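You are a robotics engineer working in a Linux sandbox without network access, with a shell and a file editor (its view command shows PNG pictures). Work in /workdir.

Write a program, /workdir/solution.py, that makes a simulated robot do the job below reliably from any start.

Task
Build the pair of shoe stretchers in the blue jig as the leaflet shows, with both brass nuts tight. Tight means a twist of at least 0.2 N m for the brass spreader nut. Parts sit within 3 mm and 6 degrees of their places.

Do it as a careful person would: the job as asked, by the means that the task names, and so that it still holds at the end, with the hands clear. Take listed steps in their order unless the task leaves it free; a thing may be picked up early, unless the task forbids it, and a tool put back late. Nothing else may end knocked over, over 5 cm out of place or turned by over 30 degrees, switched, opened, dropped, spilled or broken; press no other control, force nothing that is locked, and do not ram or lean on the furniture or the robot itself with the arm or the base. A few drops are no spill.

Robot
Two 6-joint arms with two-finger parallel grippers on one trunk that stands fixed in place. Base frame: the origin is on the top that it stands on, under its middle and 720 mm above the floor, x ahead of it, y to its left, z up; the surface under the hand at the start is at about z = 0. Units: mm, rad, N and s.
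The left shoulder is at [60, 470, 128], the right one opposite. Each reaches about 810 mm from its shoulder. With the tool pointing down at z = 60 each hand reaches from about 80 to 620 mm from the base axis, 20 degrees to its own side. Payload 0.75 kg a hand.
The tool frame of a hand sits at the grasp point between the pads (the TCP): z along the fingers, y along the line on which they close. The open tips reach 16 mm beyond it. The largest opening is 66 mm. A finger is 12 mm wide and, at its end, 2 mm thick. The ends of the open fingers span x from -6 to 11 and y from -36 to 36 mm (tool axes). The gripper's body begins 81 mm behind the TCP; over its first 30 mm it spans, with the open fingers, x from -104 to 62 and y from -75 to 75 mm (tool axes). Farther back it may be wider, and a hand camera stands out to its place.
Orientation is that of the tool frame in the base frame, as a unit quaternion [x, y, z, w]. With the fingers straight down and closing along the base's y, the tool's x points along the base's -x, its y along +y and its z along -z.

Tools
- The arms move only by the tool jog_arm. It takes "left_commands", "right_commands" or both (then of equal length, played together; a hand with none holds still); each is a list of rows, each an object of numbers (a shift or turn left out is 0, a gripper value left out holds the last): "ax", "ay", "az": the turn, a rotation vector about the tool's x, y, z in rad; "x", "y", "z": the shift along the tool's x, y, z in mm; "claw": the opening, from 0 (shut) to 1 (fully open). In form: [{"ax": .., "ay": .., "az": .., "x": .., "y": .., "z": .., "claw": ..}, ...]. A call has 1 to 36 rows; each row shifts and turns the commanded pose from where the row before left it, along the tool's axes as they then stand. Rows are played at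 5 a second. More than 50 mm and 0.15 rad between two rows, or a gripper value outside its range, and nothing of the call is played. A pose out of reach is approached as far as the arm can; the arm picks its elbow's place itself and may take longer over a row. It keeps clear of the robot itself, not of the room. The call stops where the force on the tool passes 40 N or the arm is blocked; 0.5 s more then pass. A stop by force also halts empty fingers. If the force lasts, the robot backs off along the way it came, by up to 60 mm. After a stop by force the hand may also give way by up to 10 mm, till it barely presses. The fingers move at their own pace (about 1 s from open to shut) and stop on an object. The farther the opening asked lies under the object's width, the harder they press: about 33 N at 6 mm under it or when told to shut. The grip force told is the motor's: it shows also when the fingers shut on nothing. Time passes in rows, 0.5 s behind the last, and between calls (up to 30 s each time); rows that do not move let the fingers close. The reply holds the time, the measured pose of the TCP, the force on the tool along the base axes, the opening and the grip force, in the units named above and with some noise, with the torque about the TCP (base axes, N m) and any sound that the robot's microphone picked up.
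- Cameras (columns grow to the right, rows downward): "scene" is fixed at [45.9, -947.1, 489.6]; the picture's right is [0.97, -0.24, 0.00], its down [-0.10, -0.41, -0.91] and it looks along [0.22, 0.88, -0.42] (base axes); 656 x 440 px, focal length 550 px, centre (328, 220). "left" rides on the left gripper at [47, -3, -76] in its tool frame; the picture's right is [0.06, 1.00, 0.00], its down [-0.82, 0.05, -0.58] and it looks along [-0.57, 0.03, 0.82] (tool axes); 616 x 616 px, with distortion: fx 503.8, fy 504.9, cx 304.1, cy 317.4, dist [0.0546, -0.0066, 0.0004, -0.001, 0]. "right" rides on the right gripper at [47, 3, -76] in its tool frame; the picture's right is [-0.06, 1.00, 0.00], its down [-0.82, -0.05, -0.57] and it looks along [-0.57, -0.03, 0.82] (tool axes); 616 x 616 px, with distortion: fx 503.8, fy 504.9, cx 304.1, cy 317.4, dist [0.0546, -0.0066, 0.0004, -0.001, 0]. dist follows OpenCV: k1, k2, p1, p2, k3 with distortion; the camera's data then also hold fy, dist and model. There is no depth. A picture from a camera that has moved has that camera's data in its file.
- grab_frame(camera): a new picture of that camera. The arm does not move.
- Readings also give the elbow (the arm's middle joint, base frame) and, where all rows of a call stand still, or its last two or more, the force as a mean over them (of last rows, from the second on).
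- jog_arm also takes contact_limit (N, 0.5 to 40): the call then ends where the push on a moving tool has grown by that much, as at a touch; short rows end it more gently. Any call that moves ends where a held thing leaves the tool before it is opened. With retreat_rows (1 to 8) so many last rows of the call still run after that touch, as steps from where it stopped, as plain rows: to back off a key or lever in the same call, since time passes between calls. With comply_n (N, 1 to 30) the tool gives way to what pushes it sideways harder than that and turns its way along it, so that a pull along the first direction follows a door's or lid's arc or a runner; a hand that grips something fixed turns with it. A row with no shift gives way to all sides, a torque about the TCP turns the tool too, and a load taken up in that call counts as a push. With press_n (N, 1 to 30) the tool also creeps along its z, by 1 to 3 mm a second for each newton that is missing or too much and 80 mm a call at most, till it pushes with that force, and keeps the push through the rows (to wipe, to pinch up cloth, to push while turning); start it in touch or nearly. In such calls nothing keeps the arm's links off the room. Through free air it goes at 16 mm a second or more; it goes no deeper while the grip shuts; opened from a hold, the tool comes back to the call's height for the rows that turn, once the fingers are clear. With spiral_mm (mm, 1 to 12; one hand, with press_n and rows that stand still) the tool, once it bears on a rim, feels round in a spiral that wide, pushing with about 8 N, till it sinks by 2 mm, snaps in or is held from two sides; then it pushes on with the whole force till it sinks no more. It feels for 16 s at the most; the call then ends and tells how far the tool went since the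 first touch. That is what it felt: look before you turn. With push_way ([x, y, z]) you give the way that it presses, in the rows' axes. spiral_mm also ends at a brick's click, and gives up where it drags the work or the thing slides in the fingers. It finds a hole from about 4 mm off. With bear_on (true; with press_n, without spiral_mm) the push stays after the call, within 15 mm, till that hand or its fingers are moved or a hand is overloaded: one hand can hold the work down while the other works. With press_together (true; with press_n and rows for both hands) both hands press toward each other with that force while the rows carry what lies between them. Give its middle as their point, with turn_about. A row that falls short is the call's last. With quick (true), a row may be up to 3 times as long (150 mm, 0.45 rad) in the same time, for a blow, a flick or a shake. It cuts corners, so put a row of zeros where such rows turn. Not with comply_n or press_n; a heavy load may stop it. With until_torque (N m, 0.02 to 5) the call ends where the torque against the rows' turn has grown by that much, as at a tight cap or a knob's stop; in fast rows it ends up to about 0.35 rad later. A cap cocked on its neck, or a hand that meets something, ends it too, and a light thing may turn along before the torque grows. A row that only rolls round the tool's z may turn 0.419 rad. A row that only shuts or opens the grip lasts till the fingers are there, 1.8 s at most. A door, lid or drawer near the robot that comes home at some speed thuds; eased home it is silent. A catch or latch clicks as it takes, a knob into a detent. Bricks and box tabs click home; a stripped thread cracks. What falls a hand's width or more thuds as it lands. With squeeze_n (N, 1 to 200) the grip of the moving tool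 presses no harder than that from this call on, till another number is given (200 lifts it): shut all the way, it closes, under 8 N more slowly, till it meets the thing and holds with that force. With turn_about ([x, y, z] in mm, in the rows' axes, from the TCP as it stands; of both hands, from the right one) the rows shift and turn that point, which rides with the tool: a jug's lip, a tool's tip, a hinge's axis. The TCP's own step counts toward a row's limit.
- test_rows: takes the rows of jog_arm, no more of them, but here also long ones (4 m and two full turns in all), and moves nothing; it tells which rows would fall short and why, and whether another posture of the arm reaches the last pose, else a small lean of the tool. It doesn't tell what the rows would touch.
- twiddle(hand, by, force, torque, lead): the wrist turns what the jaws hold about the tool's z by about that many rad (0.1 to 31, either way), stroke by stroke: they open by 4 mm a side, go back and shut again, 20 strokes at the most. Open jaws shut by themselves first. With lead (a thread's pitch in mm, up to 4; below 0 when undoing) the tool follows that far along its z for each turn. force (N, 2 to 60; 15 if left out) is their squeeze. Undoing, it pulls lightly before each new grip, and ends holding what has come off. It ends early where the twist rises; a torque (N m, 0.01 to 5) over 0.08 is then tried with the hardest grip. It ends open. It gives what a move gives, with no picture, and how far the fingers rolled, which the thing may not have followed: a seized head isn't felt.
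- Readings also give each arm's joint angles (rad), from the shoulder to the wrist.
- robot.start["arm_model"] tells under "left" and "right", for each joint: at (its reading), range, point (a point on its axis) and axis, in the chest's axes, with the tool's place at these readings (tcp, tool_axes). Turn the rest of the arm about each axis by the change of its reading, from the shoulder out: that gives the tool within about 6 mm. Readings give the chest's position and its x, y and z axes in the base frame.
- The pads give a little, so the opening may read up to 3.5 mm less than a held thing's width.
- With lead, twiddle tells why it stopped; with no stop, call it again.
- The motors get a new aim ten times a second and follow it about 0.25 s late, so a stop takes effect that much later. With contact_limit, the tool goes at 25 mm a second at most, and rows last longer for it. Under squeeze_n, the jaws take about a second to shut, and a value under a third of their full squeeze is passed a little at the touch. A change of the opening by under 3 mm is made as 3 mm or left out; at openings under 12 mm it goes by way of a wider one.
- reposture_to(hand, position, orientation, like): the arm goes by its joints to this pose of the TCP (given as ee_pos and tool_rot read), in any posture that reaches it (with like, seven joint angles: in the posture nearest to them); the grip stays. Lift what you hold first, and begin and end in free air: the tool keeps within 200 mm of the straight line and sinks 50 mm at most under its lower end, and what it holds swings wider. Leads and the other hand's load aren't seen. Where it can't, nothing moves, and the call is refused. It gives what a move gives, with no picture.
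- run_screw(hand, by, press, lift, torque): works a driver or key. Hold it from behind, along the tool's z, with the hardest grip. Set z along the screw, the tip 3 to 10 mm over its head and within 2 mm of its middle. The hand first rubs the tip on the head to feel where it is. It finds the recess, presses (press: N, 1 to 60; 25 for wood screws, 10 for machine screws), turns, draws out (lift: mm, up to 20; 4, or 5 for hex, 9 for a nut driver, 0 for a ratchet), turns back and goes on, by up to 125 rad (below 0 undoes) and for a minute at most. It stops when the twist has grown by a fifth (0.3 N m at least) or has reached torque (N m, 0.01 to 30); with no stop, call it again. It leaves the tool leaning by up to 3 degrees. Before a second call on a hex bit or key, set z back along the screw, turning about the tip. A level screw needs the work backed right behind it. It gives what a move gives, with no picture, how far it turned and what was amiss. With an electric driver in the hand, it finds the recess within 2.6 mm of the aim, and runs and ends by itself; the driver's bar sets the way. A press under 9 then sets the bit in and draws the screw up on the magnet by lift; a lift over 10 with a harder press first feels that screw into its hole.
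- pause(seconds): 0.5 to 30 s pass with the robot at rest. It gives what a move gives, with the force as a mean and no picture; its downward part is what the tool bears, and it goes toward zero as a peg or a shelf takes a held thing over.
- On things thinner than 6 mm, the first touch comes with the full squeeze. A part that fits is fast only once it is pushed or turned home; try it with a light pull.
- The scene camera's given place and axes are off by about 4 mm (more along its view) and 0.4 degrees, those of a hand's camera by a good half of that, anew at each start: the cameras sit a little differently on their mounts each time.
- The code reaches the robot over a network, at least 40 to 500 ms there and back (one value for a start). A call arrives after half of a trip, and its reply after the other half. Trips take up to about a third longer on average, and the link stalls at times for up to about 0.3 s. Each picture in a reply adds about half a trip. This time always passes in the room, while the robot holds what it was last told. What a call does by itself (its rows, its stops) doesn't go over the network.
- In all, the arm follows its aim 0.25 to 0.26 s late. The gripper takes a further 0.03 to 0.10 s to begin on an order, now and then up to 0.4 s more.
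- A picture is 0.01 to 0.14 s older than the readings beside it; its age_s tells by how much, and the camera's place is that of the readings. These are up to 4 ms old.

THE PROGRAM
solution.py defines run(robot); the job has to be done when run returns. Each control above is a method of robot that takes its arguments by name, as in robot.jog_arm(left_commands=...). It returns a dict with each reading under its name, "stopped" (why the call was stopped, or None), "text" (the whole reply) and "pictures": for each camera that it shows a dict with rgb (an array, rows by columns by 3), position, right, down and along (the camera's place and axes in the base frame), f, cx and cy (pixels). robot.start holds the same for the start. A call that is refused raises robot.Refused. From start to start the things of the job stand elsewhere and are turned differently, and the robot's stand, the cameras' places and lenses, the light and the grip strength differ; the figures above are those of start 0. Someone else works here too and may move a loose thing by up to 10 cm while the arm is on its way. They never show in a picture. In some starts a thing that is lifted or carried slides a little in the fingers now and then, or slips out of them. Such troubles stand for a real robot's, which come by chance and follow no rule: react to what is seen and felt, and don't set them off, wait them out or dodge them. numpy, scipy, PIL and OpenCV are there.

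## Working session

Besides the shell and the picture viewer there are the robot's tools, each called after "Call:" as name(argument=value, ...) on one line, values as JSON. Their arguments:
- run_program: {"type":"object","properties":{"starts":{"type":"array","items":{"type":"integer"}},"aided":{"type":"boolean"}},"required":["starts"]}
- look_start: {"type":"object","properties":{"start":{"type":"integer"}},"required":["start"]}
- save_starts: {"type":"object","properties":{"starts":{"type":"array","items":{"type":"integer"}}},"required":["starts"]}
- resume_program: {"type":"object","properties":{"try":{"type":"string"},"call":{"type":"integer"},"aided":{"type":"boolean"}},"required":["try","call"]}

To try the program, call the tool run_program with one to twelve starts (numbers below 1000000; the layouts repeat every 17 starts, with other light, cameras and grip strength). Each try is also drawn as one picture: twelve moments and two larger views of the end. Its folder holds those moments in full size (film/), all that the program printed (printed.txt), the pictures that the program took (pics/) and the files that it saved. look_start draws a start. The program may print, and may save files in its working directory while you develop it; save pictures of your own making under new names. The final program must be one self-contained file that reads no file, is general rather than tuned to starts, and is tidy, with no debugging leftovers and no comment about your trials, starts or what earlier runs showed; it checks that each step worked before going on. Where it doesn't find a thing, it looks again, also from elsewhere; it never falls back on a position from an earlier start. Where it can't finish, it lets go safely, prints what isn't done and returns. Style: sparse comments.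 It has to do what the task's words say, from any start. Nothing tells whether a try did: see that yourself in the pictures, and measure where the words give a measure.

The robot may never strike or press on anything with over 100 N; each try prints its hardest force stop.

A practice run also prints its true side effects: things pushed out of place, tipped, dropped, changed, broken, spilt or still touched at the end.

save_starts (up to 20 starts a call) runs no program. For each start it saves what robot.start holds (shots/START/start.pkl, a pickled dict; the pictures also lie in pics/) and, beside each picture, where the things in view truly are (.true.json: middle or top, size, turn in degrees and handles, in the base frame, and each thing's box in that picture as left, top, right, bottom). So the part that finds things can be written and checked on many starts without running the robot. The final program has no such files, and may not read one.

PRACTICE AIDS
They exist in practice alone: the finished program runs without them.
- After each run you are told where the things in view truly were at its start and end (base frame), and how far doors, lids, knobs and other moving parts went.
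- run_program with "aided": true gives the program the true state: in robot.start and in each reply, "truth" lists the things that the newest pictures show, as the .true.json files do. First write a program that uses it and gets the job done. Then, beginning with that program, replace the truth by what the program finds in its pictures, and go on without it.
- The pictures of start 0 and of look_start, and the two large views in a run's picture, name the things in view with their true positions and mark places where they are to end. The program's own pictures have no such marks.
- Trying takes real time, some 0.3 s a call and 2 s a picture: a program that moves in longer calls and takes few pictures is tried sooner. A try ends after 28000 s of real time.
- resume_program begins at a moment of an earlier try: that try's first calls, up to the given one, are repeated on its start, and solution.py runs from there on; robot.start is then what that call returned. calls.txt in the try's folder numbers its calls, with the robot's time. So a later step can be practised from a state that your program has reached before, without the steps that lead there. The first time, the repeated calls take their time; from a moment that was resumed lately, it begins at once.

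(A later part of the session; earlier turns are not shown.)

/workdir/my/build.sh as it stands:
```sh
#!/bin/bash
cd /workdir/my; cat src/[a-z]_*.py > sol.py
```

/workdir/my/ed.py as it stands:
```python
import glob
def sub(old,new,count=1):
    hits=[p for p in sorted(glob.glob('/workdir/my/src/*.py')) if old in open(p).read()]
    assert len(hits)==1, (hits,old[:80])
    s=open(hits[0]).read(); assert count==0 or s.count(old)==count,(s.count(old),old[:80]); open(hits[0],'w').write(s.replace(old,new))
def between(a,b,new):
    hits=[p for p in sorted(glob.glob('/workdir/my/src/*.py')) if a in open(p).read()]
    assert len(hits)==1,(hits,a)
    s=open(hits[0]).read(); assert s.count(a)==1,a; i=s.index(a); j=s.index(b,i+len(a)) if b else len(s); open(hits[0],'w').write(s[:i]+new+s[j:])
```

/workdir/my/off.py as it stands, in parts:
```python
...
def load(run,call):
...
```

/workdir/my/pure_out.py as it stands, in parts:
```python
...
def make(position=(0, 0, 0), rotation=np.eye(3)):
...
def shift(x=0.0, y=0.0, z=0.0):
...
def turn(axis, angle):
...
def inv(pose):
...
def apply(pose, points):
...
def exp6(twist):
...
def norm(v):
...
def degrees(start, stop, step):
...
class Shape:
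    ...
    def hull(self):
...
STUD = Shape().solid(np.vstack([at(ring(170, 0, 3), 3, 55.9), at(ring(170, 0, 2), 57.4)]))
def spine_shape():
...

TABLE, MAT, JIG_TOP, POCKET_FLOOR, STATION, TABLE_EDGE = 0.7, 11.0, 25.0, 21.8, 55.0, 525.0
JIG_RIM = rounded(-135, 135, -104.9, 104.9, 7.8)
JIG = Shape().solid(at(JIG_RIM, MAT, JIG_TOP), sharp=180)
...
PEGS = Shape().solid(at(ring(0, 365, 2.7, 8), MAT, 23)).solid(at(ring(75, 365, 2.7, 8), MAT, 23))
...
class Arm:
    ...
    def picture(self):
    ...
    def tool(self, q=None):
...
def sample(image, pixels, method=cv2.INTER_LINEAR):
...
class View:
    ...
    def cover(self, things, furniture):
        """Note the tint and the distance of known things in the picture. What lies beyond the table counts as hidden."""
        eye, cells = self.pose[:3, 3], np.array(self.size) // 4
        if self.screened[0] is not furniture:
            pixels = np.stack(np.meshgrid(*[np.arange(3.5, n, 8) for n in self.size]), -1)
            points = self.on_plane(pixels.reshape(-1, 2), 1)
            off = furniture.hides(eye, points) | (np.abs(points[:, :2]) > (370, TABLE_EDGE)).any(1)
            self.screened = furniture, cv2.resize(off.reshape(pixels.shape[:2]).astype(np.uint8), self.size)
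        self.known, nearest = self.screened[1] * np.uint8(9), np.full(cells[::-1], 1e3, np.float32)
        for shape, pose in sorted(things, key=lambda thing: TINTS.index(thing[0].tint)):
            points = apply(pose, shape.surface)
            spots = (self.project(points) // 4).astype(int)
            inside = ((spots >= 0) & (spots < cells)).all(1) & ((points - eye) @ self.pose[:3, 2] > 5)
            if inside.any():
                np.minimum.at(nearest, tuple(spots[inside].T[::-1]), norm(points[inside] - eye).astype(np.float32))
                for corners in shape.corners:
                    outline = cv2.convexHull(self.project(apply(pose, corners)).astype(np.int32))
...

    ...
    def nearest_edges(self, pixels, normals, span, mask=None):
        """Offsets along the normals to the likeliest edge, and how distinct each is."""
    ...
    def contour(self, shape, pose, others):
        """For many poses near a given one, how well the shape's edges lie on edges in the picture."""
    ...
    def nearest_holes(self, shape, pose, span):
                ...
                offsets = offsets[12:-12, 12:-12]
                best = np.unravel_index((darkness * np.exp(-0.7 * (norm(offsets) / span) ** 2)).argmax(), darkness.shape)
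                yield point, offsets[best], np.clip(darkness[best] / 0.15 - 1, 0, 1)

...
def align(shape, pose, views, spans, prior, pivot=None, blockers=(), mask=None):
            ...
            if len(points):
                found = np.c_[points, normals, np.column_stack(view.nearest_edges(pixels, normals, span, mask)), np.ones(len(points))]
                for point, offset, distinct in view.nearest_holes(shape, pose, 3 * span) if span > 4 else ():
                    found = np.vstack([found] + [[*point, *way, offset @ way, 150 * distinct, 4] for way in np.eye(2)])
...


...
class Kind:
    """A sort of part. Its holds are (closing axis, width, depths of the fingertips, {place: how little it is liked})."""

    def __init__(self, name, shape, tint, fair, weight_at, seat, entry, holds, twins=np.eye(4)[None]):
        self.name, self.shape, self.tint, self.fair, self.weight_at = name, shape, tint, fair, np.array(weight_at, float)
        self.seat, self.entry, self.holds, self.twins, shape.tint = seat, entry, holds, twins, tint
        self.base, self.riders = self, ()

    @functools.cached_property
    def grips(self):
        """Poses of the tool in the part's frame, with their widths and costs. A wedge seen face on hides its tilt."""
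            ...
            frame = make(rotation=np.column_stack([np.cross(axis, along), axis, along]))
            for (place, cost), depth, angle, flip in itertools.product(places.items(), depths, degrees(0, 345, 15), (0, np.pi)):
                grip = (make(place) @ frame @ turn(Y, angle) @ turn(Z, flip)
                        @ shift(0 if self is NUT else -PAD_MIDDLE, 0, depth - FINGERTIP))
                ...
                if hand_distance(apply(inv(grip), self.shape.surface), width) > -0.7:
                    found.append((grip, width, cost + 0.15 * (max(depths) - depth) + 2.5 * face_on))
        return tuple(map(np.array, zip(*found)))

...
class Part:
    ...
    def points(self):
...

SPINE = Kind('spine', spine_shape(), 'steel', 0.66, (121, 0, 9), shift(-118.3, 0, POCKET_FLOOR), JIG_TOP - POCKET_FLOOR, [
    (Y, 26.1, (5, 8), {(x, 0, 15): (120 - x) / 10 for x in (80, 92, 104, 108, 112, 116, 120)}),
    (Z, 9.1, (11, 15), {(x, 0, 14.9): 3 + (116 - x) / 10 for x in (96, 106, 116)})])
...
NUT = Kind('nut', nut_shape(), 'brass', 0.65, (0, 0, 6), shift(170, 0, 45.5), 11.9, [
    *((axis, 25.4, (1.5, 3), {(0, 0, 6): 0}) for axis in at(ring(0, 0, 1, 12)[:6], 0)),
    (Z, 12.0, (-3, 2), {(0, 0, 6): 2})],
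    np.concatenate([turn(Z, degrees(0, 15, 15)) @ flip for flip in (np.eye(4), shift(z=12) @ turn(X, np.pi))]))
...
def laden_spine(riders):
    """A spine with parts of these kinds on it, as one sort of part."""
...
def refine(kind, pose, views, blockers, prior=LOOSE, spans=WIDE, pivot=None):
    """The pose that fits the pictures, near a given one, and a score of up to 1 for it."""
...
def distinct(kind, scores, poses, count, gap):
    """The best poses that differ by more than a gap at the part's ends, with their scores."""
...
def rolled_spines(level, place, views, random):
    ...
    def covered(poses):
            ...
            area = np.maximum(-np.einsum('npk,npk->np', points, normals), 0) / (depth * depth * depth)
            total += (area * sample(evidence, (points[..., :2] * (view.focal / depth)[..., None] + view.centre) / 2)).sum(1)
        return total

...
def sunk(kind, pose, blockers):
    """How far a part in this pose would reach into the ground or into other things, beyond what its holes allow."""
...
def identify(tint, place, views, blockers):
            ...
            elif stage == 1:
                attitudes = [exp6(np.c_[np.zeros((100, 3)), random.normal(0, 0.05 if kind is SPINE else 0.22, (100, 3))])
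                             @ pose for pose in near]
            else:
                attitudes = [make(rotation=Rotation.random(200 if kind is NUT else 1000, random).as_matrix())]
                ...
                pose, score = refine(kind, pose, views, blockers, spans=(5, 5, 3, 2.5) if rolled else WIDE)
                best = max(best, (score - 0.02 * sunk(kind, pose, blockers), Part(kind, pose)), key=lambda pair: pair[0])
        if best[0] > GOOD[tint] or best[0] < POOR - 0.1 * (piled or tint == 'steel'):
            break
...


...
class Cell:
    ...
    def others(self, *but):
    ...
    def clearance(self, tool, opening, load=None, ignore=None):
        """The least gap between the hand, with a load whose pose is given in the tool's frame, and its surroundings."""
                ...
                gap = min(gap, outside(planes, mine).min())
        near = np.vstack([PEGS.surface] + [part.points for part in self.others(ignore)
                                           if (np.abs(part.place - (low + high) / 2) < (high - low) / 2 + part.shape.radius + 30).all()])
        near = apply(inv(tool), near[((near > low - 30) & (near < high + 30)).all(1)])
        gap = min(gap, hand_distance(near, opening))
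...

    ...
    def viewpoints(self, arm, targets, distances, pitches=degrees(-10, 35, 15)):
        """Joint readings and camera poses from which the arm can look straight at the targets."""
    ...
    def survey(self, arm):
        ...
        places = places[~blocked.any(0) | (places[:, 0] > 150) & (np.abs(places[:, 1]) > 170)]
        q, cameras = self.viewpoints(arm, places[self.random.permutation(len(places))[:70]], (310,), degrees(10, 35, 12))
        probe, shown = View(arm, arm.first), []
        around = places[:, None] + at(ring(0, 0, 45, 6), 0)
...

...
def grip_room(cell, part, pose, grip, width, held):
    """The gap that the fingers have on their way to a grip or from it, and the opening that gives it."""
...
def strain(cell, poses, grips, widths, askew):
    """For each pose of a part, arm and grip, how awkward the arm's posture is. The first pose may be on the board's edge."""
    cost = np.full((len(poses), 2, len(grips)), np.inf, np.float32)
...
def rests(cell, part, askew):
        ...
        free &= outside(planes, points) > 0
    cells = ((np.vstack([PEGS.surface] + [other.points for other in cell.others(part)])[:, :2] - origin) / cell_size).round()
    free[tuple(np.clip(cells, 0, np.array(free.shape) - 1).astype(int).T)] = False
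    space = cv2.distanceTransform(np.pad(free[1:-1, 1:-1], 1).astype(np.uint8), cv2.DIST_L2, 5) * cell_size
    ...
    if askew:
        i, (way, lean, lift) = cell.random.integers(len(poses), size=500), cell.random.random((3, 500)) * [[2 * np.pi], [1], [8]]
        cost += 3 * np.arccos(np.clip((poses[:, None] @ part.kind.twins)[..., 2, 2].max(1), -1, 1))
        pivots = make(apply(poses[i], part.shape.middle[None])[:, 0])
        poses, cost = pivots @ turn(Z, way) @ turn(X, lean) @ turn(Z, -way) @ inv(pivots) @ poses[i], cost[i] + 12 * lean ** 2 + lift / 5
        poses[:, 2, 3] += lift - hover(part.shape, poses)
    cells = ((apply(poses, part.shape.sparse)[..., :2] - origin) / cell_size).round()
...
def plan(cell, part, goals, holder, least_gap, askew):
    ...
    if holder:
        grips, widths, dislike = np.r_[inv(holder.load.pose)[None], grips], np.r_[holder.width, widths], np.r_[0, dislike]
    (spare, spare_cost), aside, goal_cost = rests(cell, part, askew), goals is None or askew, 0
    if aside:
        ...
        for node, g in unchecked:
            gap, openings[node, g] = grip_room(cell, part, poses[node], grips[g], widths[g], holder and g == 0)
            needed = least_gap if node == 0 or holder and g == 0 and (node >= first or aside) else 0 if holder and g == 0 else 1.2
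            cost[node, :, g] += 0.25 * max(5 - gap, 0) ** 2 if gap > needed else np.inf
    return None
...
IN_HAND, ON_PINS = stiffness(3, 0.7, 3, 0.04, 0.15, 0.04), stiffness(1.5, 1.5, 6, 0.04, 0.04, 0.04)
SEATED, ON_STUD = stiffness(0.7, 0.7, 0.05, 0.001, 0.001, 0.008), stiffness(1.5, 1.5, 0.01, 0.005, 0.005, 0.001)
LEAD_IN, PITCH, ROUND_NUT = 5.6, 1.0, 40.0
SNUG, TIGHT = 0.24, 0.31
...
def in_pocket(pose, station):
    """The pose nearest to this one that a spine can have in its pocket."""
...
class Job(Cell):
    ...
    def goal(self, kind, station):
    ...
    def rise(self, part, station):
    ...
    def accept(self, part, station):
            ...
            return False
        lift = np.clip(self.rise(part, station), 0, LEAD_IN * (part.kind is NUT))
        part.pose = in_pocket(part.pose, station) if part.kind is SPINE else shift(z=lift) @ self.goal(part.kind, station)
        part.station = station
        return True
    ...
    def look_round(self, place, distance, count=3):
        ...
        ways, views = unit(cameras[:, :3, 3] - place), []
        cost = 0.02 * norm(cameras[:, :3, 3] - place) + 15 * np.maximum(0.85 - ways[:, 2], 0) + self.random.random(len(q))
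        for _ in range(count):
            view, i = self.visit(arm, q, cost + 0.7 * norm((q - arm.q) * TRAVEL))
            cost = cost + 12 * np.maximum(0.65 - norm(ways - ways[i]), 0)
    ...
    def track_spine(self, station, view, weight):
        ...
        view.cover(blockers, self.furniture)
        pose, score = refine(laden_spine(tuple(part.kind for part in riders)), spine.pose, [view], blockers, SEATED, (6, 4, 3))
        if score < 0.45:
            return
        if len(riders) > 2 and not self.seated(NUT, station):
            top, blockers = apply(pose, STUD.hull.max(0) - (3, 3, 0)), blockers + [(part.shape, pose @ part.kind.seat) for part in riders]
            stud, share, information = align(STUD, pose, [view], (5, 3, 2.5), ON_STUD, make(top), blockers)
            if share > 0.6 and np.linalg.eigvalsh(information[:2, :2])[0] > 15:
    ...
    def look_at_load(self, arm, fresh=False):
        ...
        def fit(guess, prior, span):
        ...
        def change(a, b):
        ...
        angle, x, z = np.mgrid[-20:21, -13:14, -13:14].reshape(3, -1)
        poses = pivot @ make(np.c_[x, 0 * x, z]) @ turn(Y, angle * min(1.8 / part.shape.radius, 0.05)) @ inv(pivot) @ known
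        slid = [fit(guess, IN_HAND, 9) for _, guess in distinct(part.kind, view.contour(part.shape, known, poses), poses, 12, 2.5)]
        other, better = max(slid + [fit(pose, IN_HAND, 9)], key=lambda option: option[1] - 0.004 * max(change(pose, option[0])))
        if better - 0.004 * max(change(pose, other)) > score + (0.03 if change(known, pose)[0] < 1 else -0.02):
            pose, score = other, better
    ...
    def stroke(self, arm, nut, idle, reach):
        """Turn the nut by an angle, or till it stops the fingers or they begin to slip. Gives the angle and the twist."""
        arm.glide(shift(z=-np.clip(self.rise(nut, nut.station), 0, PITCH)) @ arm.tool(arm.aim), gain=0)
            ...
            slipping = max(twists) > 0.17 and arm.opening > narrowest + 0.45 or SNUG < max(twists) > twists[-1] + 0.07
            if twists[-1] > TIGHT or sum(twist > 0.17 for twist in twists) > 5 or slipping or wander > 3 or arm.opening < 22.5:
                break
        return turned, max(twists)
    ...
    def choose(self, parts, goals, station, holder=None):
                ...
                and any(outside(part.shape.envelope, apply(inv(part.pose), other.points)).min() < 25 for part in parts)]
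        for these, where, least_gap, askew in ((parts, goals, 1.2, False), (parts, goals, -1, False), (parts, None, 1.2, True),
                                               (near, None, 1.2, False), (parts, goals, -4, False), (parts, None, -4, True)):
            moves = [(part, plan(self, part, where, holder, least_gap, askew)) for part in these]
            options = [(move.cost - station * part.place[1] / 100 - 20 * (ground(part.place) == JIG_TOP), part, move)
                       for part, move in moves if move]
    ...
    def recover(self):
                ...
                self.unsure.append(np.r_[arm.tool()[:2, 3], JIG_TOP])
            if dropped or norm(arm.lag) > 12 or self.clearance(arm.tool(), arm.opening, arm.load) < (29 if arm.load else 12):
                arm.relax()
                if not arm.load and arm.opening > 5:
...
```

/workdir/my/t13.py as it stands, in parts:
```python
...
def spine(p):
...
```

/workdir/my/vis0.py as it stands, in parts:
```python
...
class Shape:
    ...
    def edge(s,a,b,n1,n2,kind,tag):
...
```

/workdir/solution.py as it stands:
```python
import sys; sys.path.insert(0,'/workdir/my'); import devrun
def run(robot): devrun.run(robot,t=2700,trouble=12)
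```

```bash
cd /workdir/my; cat > e16.py <<'EOF'
from ed import *
sub('"""Note the tint and the distance of known things in the picture. What lies beyond the table counts as hidden."""',
    '"""Note the tint and distance of known things in the picture. What lies beyond the table counts as hidden."""')
sub("""                best = np.unravel_index((darkness * np.exp(-0.7 * (norm(offsets) / span) ** 2)).argmax(), darkness.shape)
""","""                nearness = np.exp(-0.7 * (norm(offsets) / span) ** 2)
                best = np.unravel_index((darkness * nearness).argmax(), darkness.shape)
""")
sub("""                found = np.c_[points, normals, np.column_stack(view.nearest_edges(pixels, normals, span, mask)), np.ones(len(points))]
""","""                offset, distinct = view.nearest_edges(pixels, normals, span, mask)
                found = np.c_[points, normals, offset, distinct, np.ones(len(points))]
""")
sub('"""A sort of part. Its holds are (closing axis, width, depths of the fingertips, {place: how little it is liked})."""',
    '"""A sort of part. Its holds are (closing axis, width, depths of the fingertips, {place: cost})."""')
sub("""        self.name, self.shape, self.tint, self.fair, self.weight_at = name, shape, tint, fair, np.array(weight_at, float)
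        self.seat, self.entry, self.holds, self.twins, shape.tint = seat, entry, holds, twins, tint
        self.base, self.riders = self, ()
""","""        self.name, self.shape, self.tint, self.fair, shape.tint = name, shape, tint, fair, tint
        self.weight_at, self.seat, self.entry = np.array(weight_at, float), seat, entry
        self.holds, self.twins, self.base, self.riders = holds, twins, self, ()
""")
sub("""            for (place, cost), depth, angle, flip in itertools.product(places.items(), depths, degrees(0, 345, 15), (0, np.pi)):
""","""            for place, depth, angle, flip in itertools.product(places, depths, degrees(0, 345, 15), (0, np.pi)):
""")
sub("found.append((grip, width, cost + 0.15 * (max(depths) - depth) + 2.5 * face_on))","found.append((grip, width, places[place] + 0.15 * (max(depths) - depth) + 2.5 * face_on))")
sub("""SPINE = Kind('spine', spine_shape(), 'steel', 0.66, (121, 0, 9), shift(-118.3, 0, POCKET_FLOOR), JIG_TOP - POCKET_FLOOR, [""",
    """SPINE = Kind('spine', spine_shape(), 'steel', 0.66, (121, 0, 9), shift(-118.3, 0, POCKET_FLOOR), POCKET_DEPTH, [""")
sub("TABLE, MAT, JIG_TOP, POCKET_FLOOR, STATION, TABLE_EDGE = 0.7, 11.0, 25.0, 21.8, 55.0, 525.0\n",
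    "TABLE, MAT, JIG_TOP, POCKET_DEPTH, STATION, TABLE_EDGE = 0.7, 11.0, 25.0, 3.2, 55.0, 525.0\nPOCKET_FLOOR = JIG_TOP - POCKET_DEPTH\n")
sub("""            total += (area * sample(evidence, (points[..., :2] * (view.focal / depth)[..., None] + view.centre) / 2)).sum(1)
""","""            pixels = points[..., :2] * (view.focal / depth)[..., None] + view.centre
            total += (area * sample(evidence, pixels / 2)).sum(1)
""")
sub("""                attitudes = [exp6(np.c_[np.zeros((100, 3)), random.normal(0, 0.05 if kind is SPINE else 0.22, (100, 3))])
                             @ pose for pose in near]
""","""                spread = 0.05 if kind is SPINE else 0.22
                attitudes = [exp6(np.c_[np.zeros((100, 3)), random.normal(0, spread, (100, 3))]) @ pose
                             for pose in near]
""")
sub("""                best = max(best, (score - 0.02 * sunk(kind, pose, blockers), Part(kind, pose)), key=lambda pair: pair[0])
""","""                score -= 0.02 * sunk(kind, pose, blockers)
                best = (score, Part(kind, pose)) if score > best[0] else best
""")
sub("""        near = np.vstack([PEGS.surface] + [part.points for part in self.others(ignore)
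                                           if (np.abs(part.place - (low + high) / 2) < (high - low) / 2 + part.shape.radius + 30).all()])
""","""        middle, reach = (low + high) / 2, (high - low) / 2 + 30
        near = np.vstack([PEGS.surface] + [part.points for part in self.others(ignore)
                                           if (np.abs(part.place - middle) < reach + part.shape.radius).all()])
""")
sub("""        q, cameras = self.viewpoints(arm, places[self.random.permutation(len(places))[:70]], (310,), degrees(10, 35, 12))
""","""        targets = places[self.random.permutation(len(places))[:70]]
        q, cameras = self.viewpoints(arm, targets, (310,), degrees(10, 35, 12))
""")
sub('''"""For each pose of a part, arm and grip, how awkward the arm's posture is. The first pose may be on the board's edge."""''',
    '''"""For each pose of a part, arm and grip, how awkward the posture is. The first pose may be on the board's edge."""''')
sub("""    cells = ((np.vstack([PEGS.surface] + [other.points for other in cell.others(part)])[:, :2] - origin) / cell_size).round()
""","""    things = np.vstack([PEGS.surface] + [other.points for other in cell.others(part)])
    cells = ((things[:, :2] - origin) / cell_size).round()
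""")
sub("""        i, (way, lean, lift) = cell.random.integers(len(poses), size=500), cell.random.random((3, 500)) * [[2 * np.pi], [1], [8]]
""","""        i = cell.random.integers(len(poses), size=500)
        way, lean, lift = cell.random.random((3, 500)) * [[2 * np.pi], [1], [8]]
""")
sub("""        poses, cost = pivots @ turn(Z, way) @ turn(X, lean) @ turn(Z, -way) @ inv(pivots) @ poses[i], cost[i] + 12 * lean ** 2 + lift / 5
""","""        poses = pivots @ turn(Z, way) @ turn(X, lean) @ turn(Z, -way) @ inv(pivots) @ poses[i]
        cost = cost[i] + 12 * lean ** 2 + lift / 5
""")
sub("""        grips, widths, dislike = np.r_[inv(holder.load.pose)[None], grips], np.r_[holder.width, widths], np.r_[0, dislike]
""","""        grips = np.r_[inv(holder.load.pose)[None], grips]
        widths, dislike = np.r_[holder.width, widths], np.r_[0, dislike]
""")
sub("""            gap, openings[node, g] = grip_room(cell, part, poses[node], grips[g], widths[g], holder and g == 0)
            needed = least_gap if node == 0 or holder and g == 0 and (node >= first or aside) else 0 if holder and g == 0 else 1.2
""","""            held = holder and g == 0
            gap, openings[node, g] = grip_room(cell, part, poses[node], grips[g], widths[g], held)
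            needed = least_gap if node == 0 or held and (node >= first or aside) else 0 if held else 1.2
""")
sub("""        lift = np.clip(self.rise(part, station), 0, LEAD_IN * (part.kind is NUT))
        part.pose = in_pocket(part.pose, station) if part.kind is SPINE else shift(z=lift) @ self.goal(part.kind, station)
""","""        lift = shift(z=np.clip(self.rise(part, station), 0, LEAD_IN * (part.kind is NUT)))
        part.pose = in_pocket(part.pose, station) if part.kind is SPINE else lift @ self.goal(part.kind, station)
""")
sub("""        cost = 0.02 * norm(cameras[:, :3, 3] - place) + 15 * np.maximum(0.85 - ways[:, 2], 0) + self.random.random(len(q))
""","""        cost = 0.02 * norm(cameras[:, :3, 3] - place) + 15 * np.maximum(0.85 - ways[:, 2], 0)
        cost += self.random.random(len(q))
""")
sub("""        pose, score = refine(laden_spine(tuple(part.kind for part in riders)), spine.pose, [view], blockers, SEATED, (6, 4, 3))
""","""        whole = laden_spine(tuple(part.kind for part in riders))
        pose, score = refine(whole, spine.pose, [view], blockers, SEATED, (6, 4, 3))
""")
sub("""            top, blockers = apply(pose, STUD.hull.max(0) - (3, 3, 0)), blockers + [(part.shape, pose @ part.kind.seat) for part in riders]
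""","""            top = apply(pose, STUD.hull.max(0) - (3, 3, 0))
            blockers += [(part.shape, pose @ part.kind.seat) for part in riders]
""")
sub("""        poses = pivot @ make(np.c_[x, 0 * x, z]) @ turn(Y, angle * min(1.8 / part.shape.radius, 0.05)) @ inv(pivot) @ known
        slid = [fit(guess, IN_HAND, 9) for _, guess in distinct(part.kind, view.contour(part.shape, known, poses), poses, 12, 2.5)]
        other, better = max(slid + [fit(pose, IN_HAND, 9)], key=lambda option: option[1] - 0.004 * max(change(pose, option[0])))
""","""        slides = make(np.c_[x, 0 * x, z]) @ turn(Y, angle * min(1.8 / part.shape.radius, 0.05))
        poses = pivot @ slides @ inv(pivot) @ known
        likely = distinct(part.kind, view.contour(part.shape, known, poses), poses, 12, 2.5)
        slid = [fit(guess, IN_HAND, 9) for _, guess in likely] + [fit(pose, IN_HAND, 9)]
        other, better = max(slid, key=lambda option: option[1] - 0.004 * max(change(pose, option[0])))
""")
sub('"""Turn the nut by an angle, or till it stops the fingers or they begin to slip. Gives the angle and the twist."""',
    '"""Turn the nut by an angle, or till it stops the fingers or they slip. Gives the angle and the twist."""')
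sub("""            if twists[-1] > TIGHT or sum(twist > 0.17 for twist in twists) > 5 or slipping or wander > 3 or arm.opening < 22.5:
""","""            stopped = twists[-1] > TIGHT or sum(twist > 0.17 for twist in twists) > 5
            if stopped or slipping or wander > 3 or arm.opening < 22.5:
""")
sub("""        for these, where, least_gap, askew in ((parts, goals, 1.2, False), (parts, goals, -1, False), (parts, None, 1.2, True),
                                               (near, None, 1.2, False), (parts, goals, -4, False), (parts, None, -4, True)):
""","""        for these, where, least_gap, askew in ((parts, goals, 1.2, False), (parts, goals, -1, False),
                                               (parts, None, 1.2, True), (near, None, 1.2, False),
                                               (parts, goals, -4, False), (parts, None, -4, True)):
""")
sub("""            if dropped or norm(arm.lag) > 12 or self.clearance(arm.tool(), arm.opening, arm.load) < (29 if arm.load else 12):
""","""            cramped = self.clearance(arm.tool(), arm.opening, arm.load) < (29 if arm.load else 12)
            if dropped or cramped or norm(arm.lag) > 12:
""")
EOF
python3 e16.py; ./build.sh; python3 pure.py; awk 'length>120 {print FILENAME": "FNR": "length": "$0}' pure_out.py | cut -c1-190; python3 t33.py 2>&1 | tail -3; cat replay.py | head -30
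```

```text
2080 lines; longer than 130: 0 max 120
review nut -1 [ 52.85 -54.99  78.9 ] 0.5 0.79 [ 0.01 -0.55 -0.61 -0.27 -0.22 -0.13]
instead 0.9 ('nut', array([ 52.86, -55.63,  73.35]))
3.3650927543640137 [(<sol.Kind object at 0x7fcae56a9910>, -1)]
import sys,os
import dev,devrun
run='/workdir/runs/'+sys.argv[1]; os.chdir(run); dev.LOGFILE='replay.txt'
if os.path.exists('replay.txt'): os.remove('replay.txt')
devrun.run(dev.Player(run,int(sys.argv[2]) if len(sys.argv)>2 else 10**9),t=1e9,trouble=99)
```

```bash
cd /workdir/my; (timeout 560 python3 replay.py 023_start51 > /dev/null 2>&1 &) ; timeout 560 python3 replay.py 023_start39 2>&1 | tail -3; sleep 5; for r in 51 39; do wc -l ../runs/023_start$r/{log,replay}.txt | head -2; diff <(cut -c1-60 ../runs/023_start$r/log.txt) <(cut -c1-60 ../runs/023_start$r/replay.txt) | head -8; done
```

```text
  1283 ../runs/023_start51/log.txt
  1281 ../runs/023_start51/replay.txt
235d234
< [172 p67 t423] STOPPED jog_arm stopped in row 5 (right hand)
989d987
< [702 p150 t1426] STOPPED jog_arm stopped in row 4 (right han
1283c1281
< [966 p168 t1820] cpu 165.560973891
---
> [966 p168 t1820] cpu 147.400792091
  1390 ../runs/023_start39/log.txt
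  1390 ../runs/023_start39/replay.txt
1390c1390
< [1052 p178 t1683] cpu 175.359162696
---
> [1052 p178 t1683] cpu 152.728970609
```

```bash
cd /workdir/my; cp -r src src_024; cp ../solution.py wrapper.py; cp pure_out.py ../solution.py; cp pure_out.py pure_024.py; grep -nE "import|open\(|print" ../solution.py
```

```text
7:import collections
8:import contextlib
9:import functools
10:import itertools
12:import cv2
13:import numpy as np
14:from scipy.spatial import ConvexHull
15:from scipy.spatial.transform import Rotation
2072:            print(f'Not done: the {kind.name} of the {"left" if station > 0 else "right"} stretcher is not {state}.')
```

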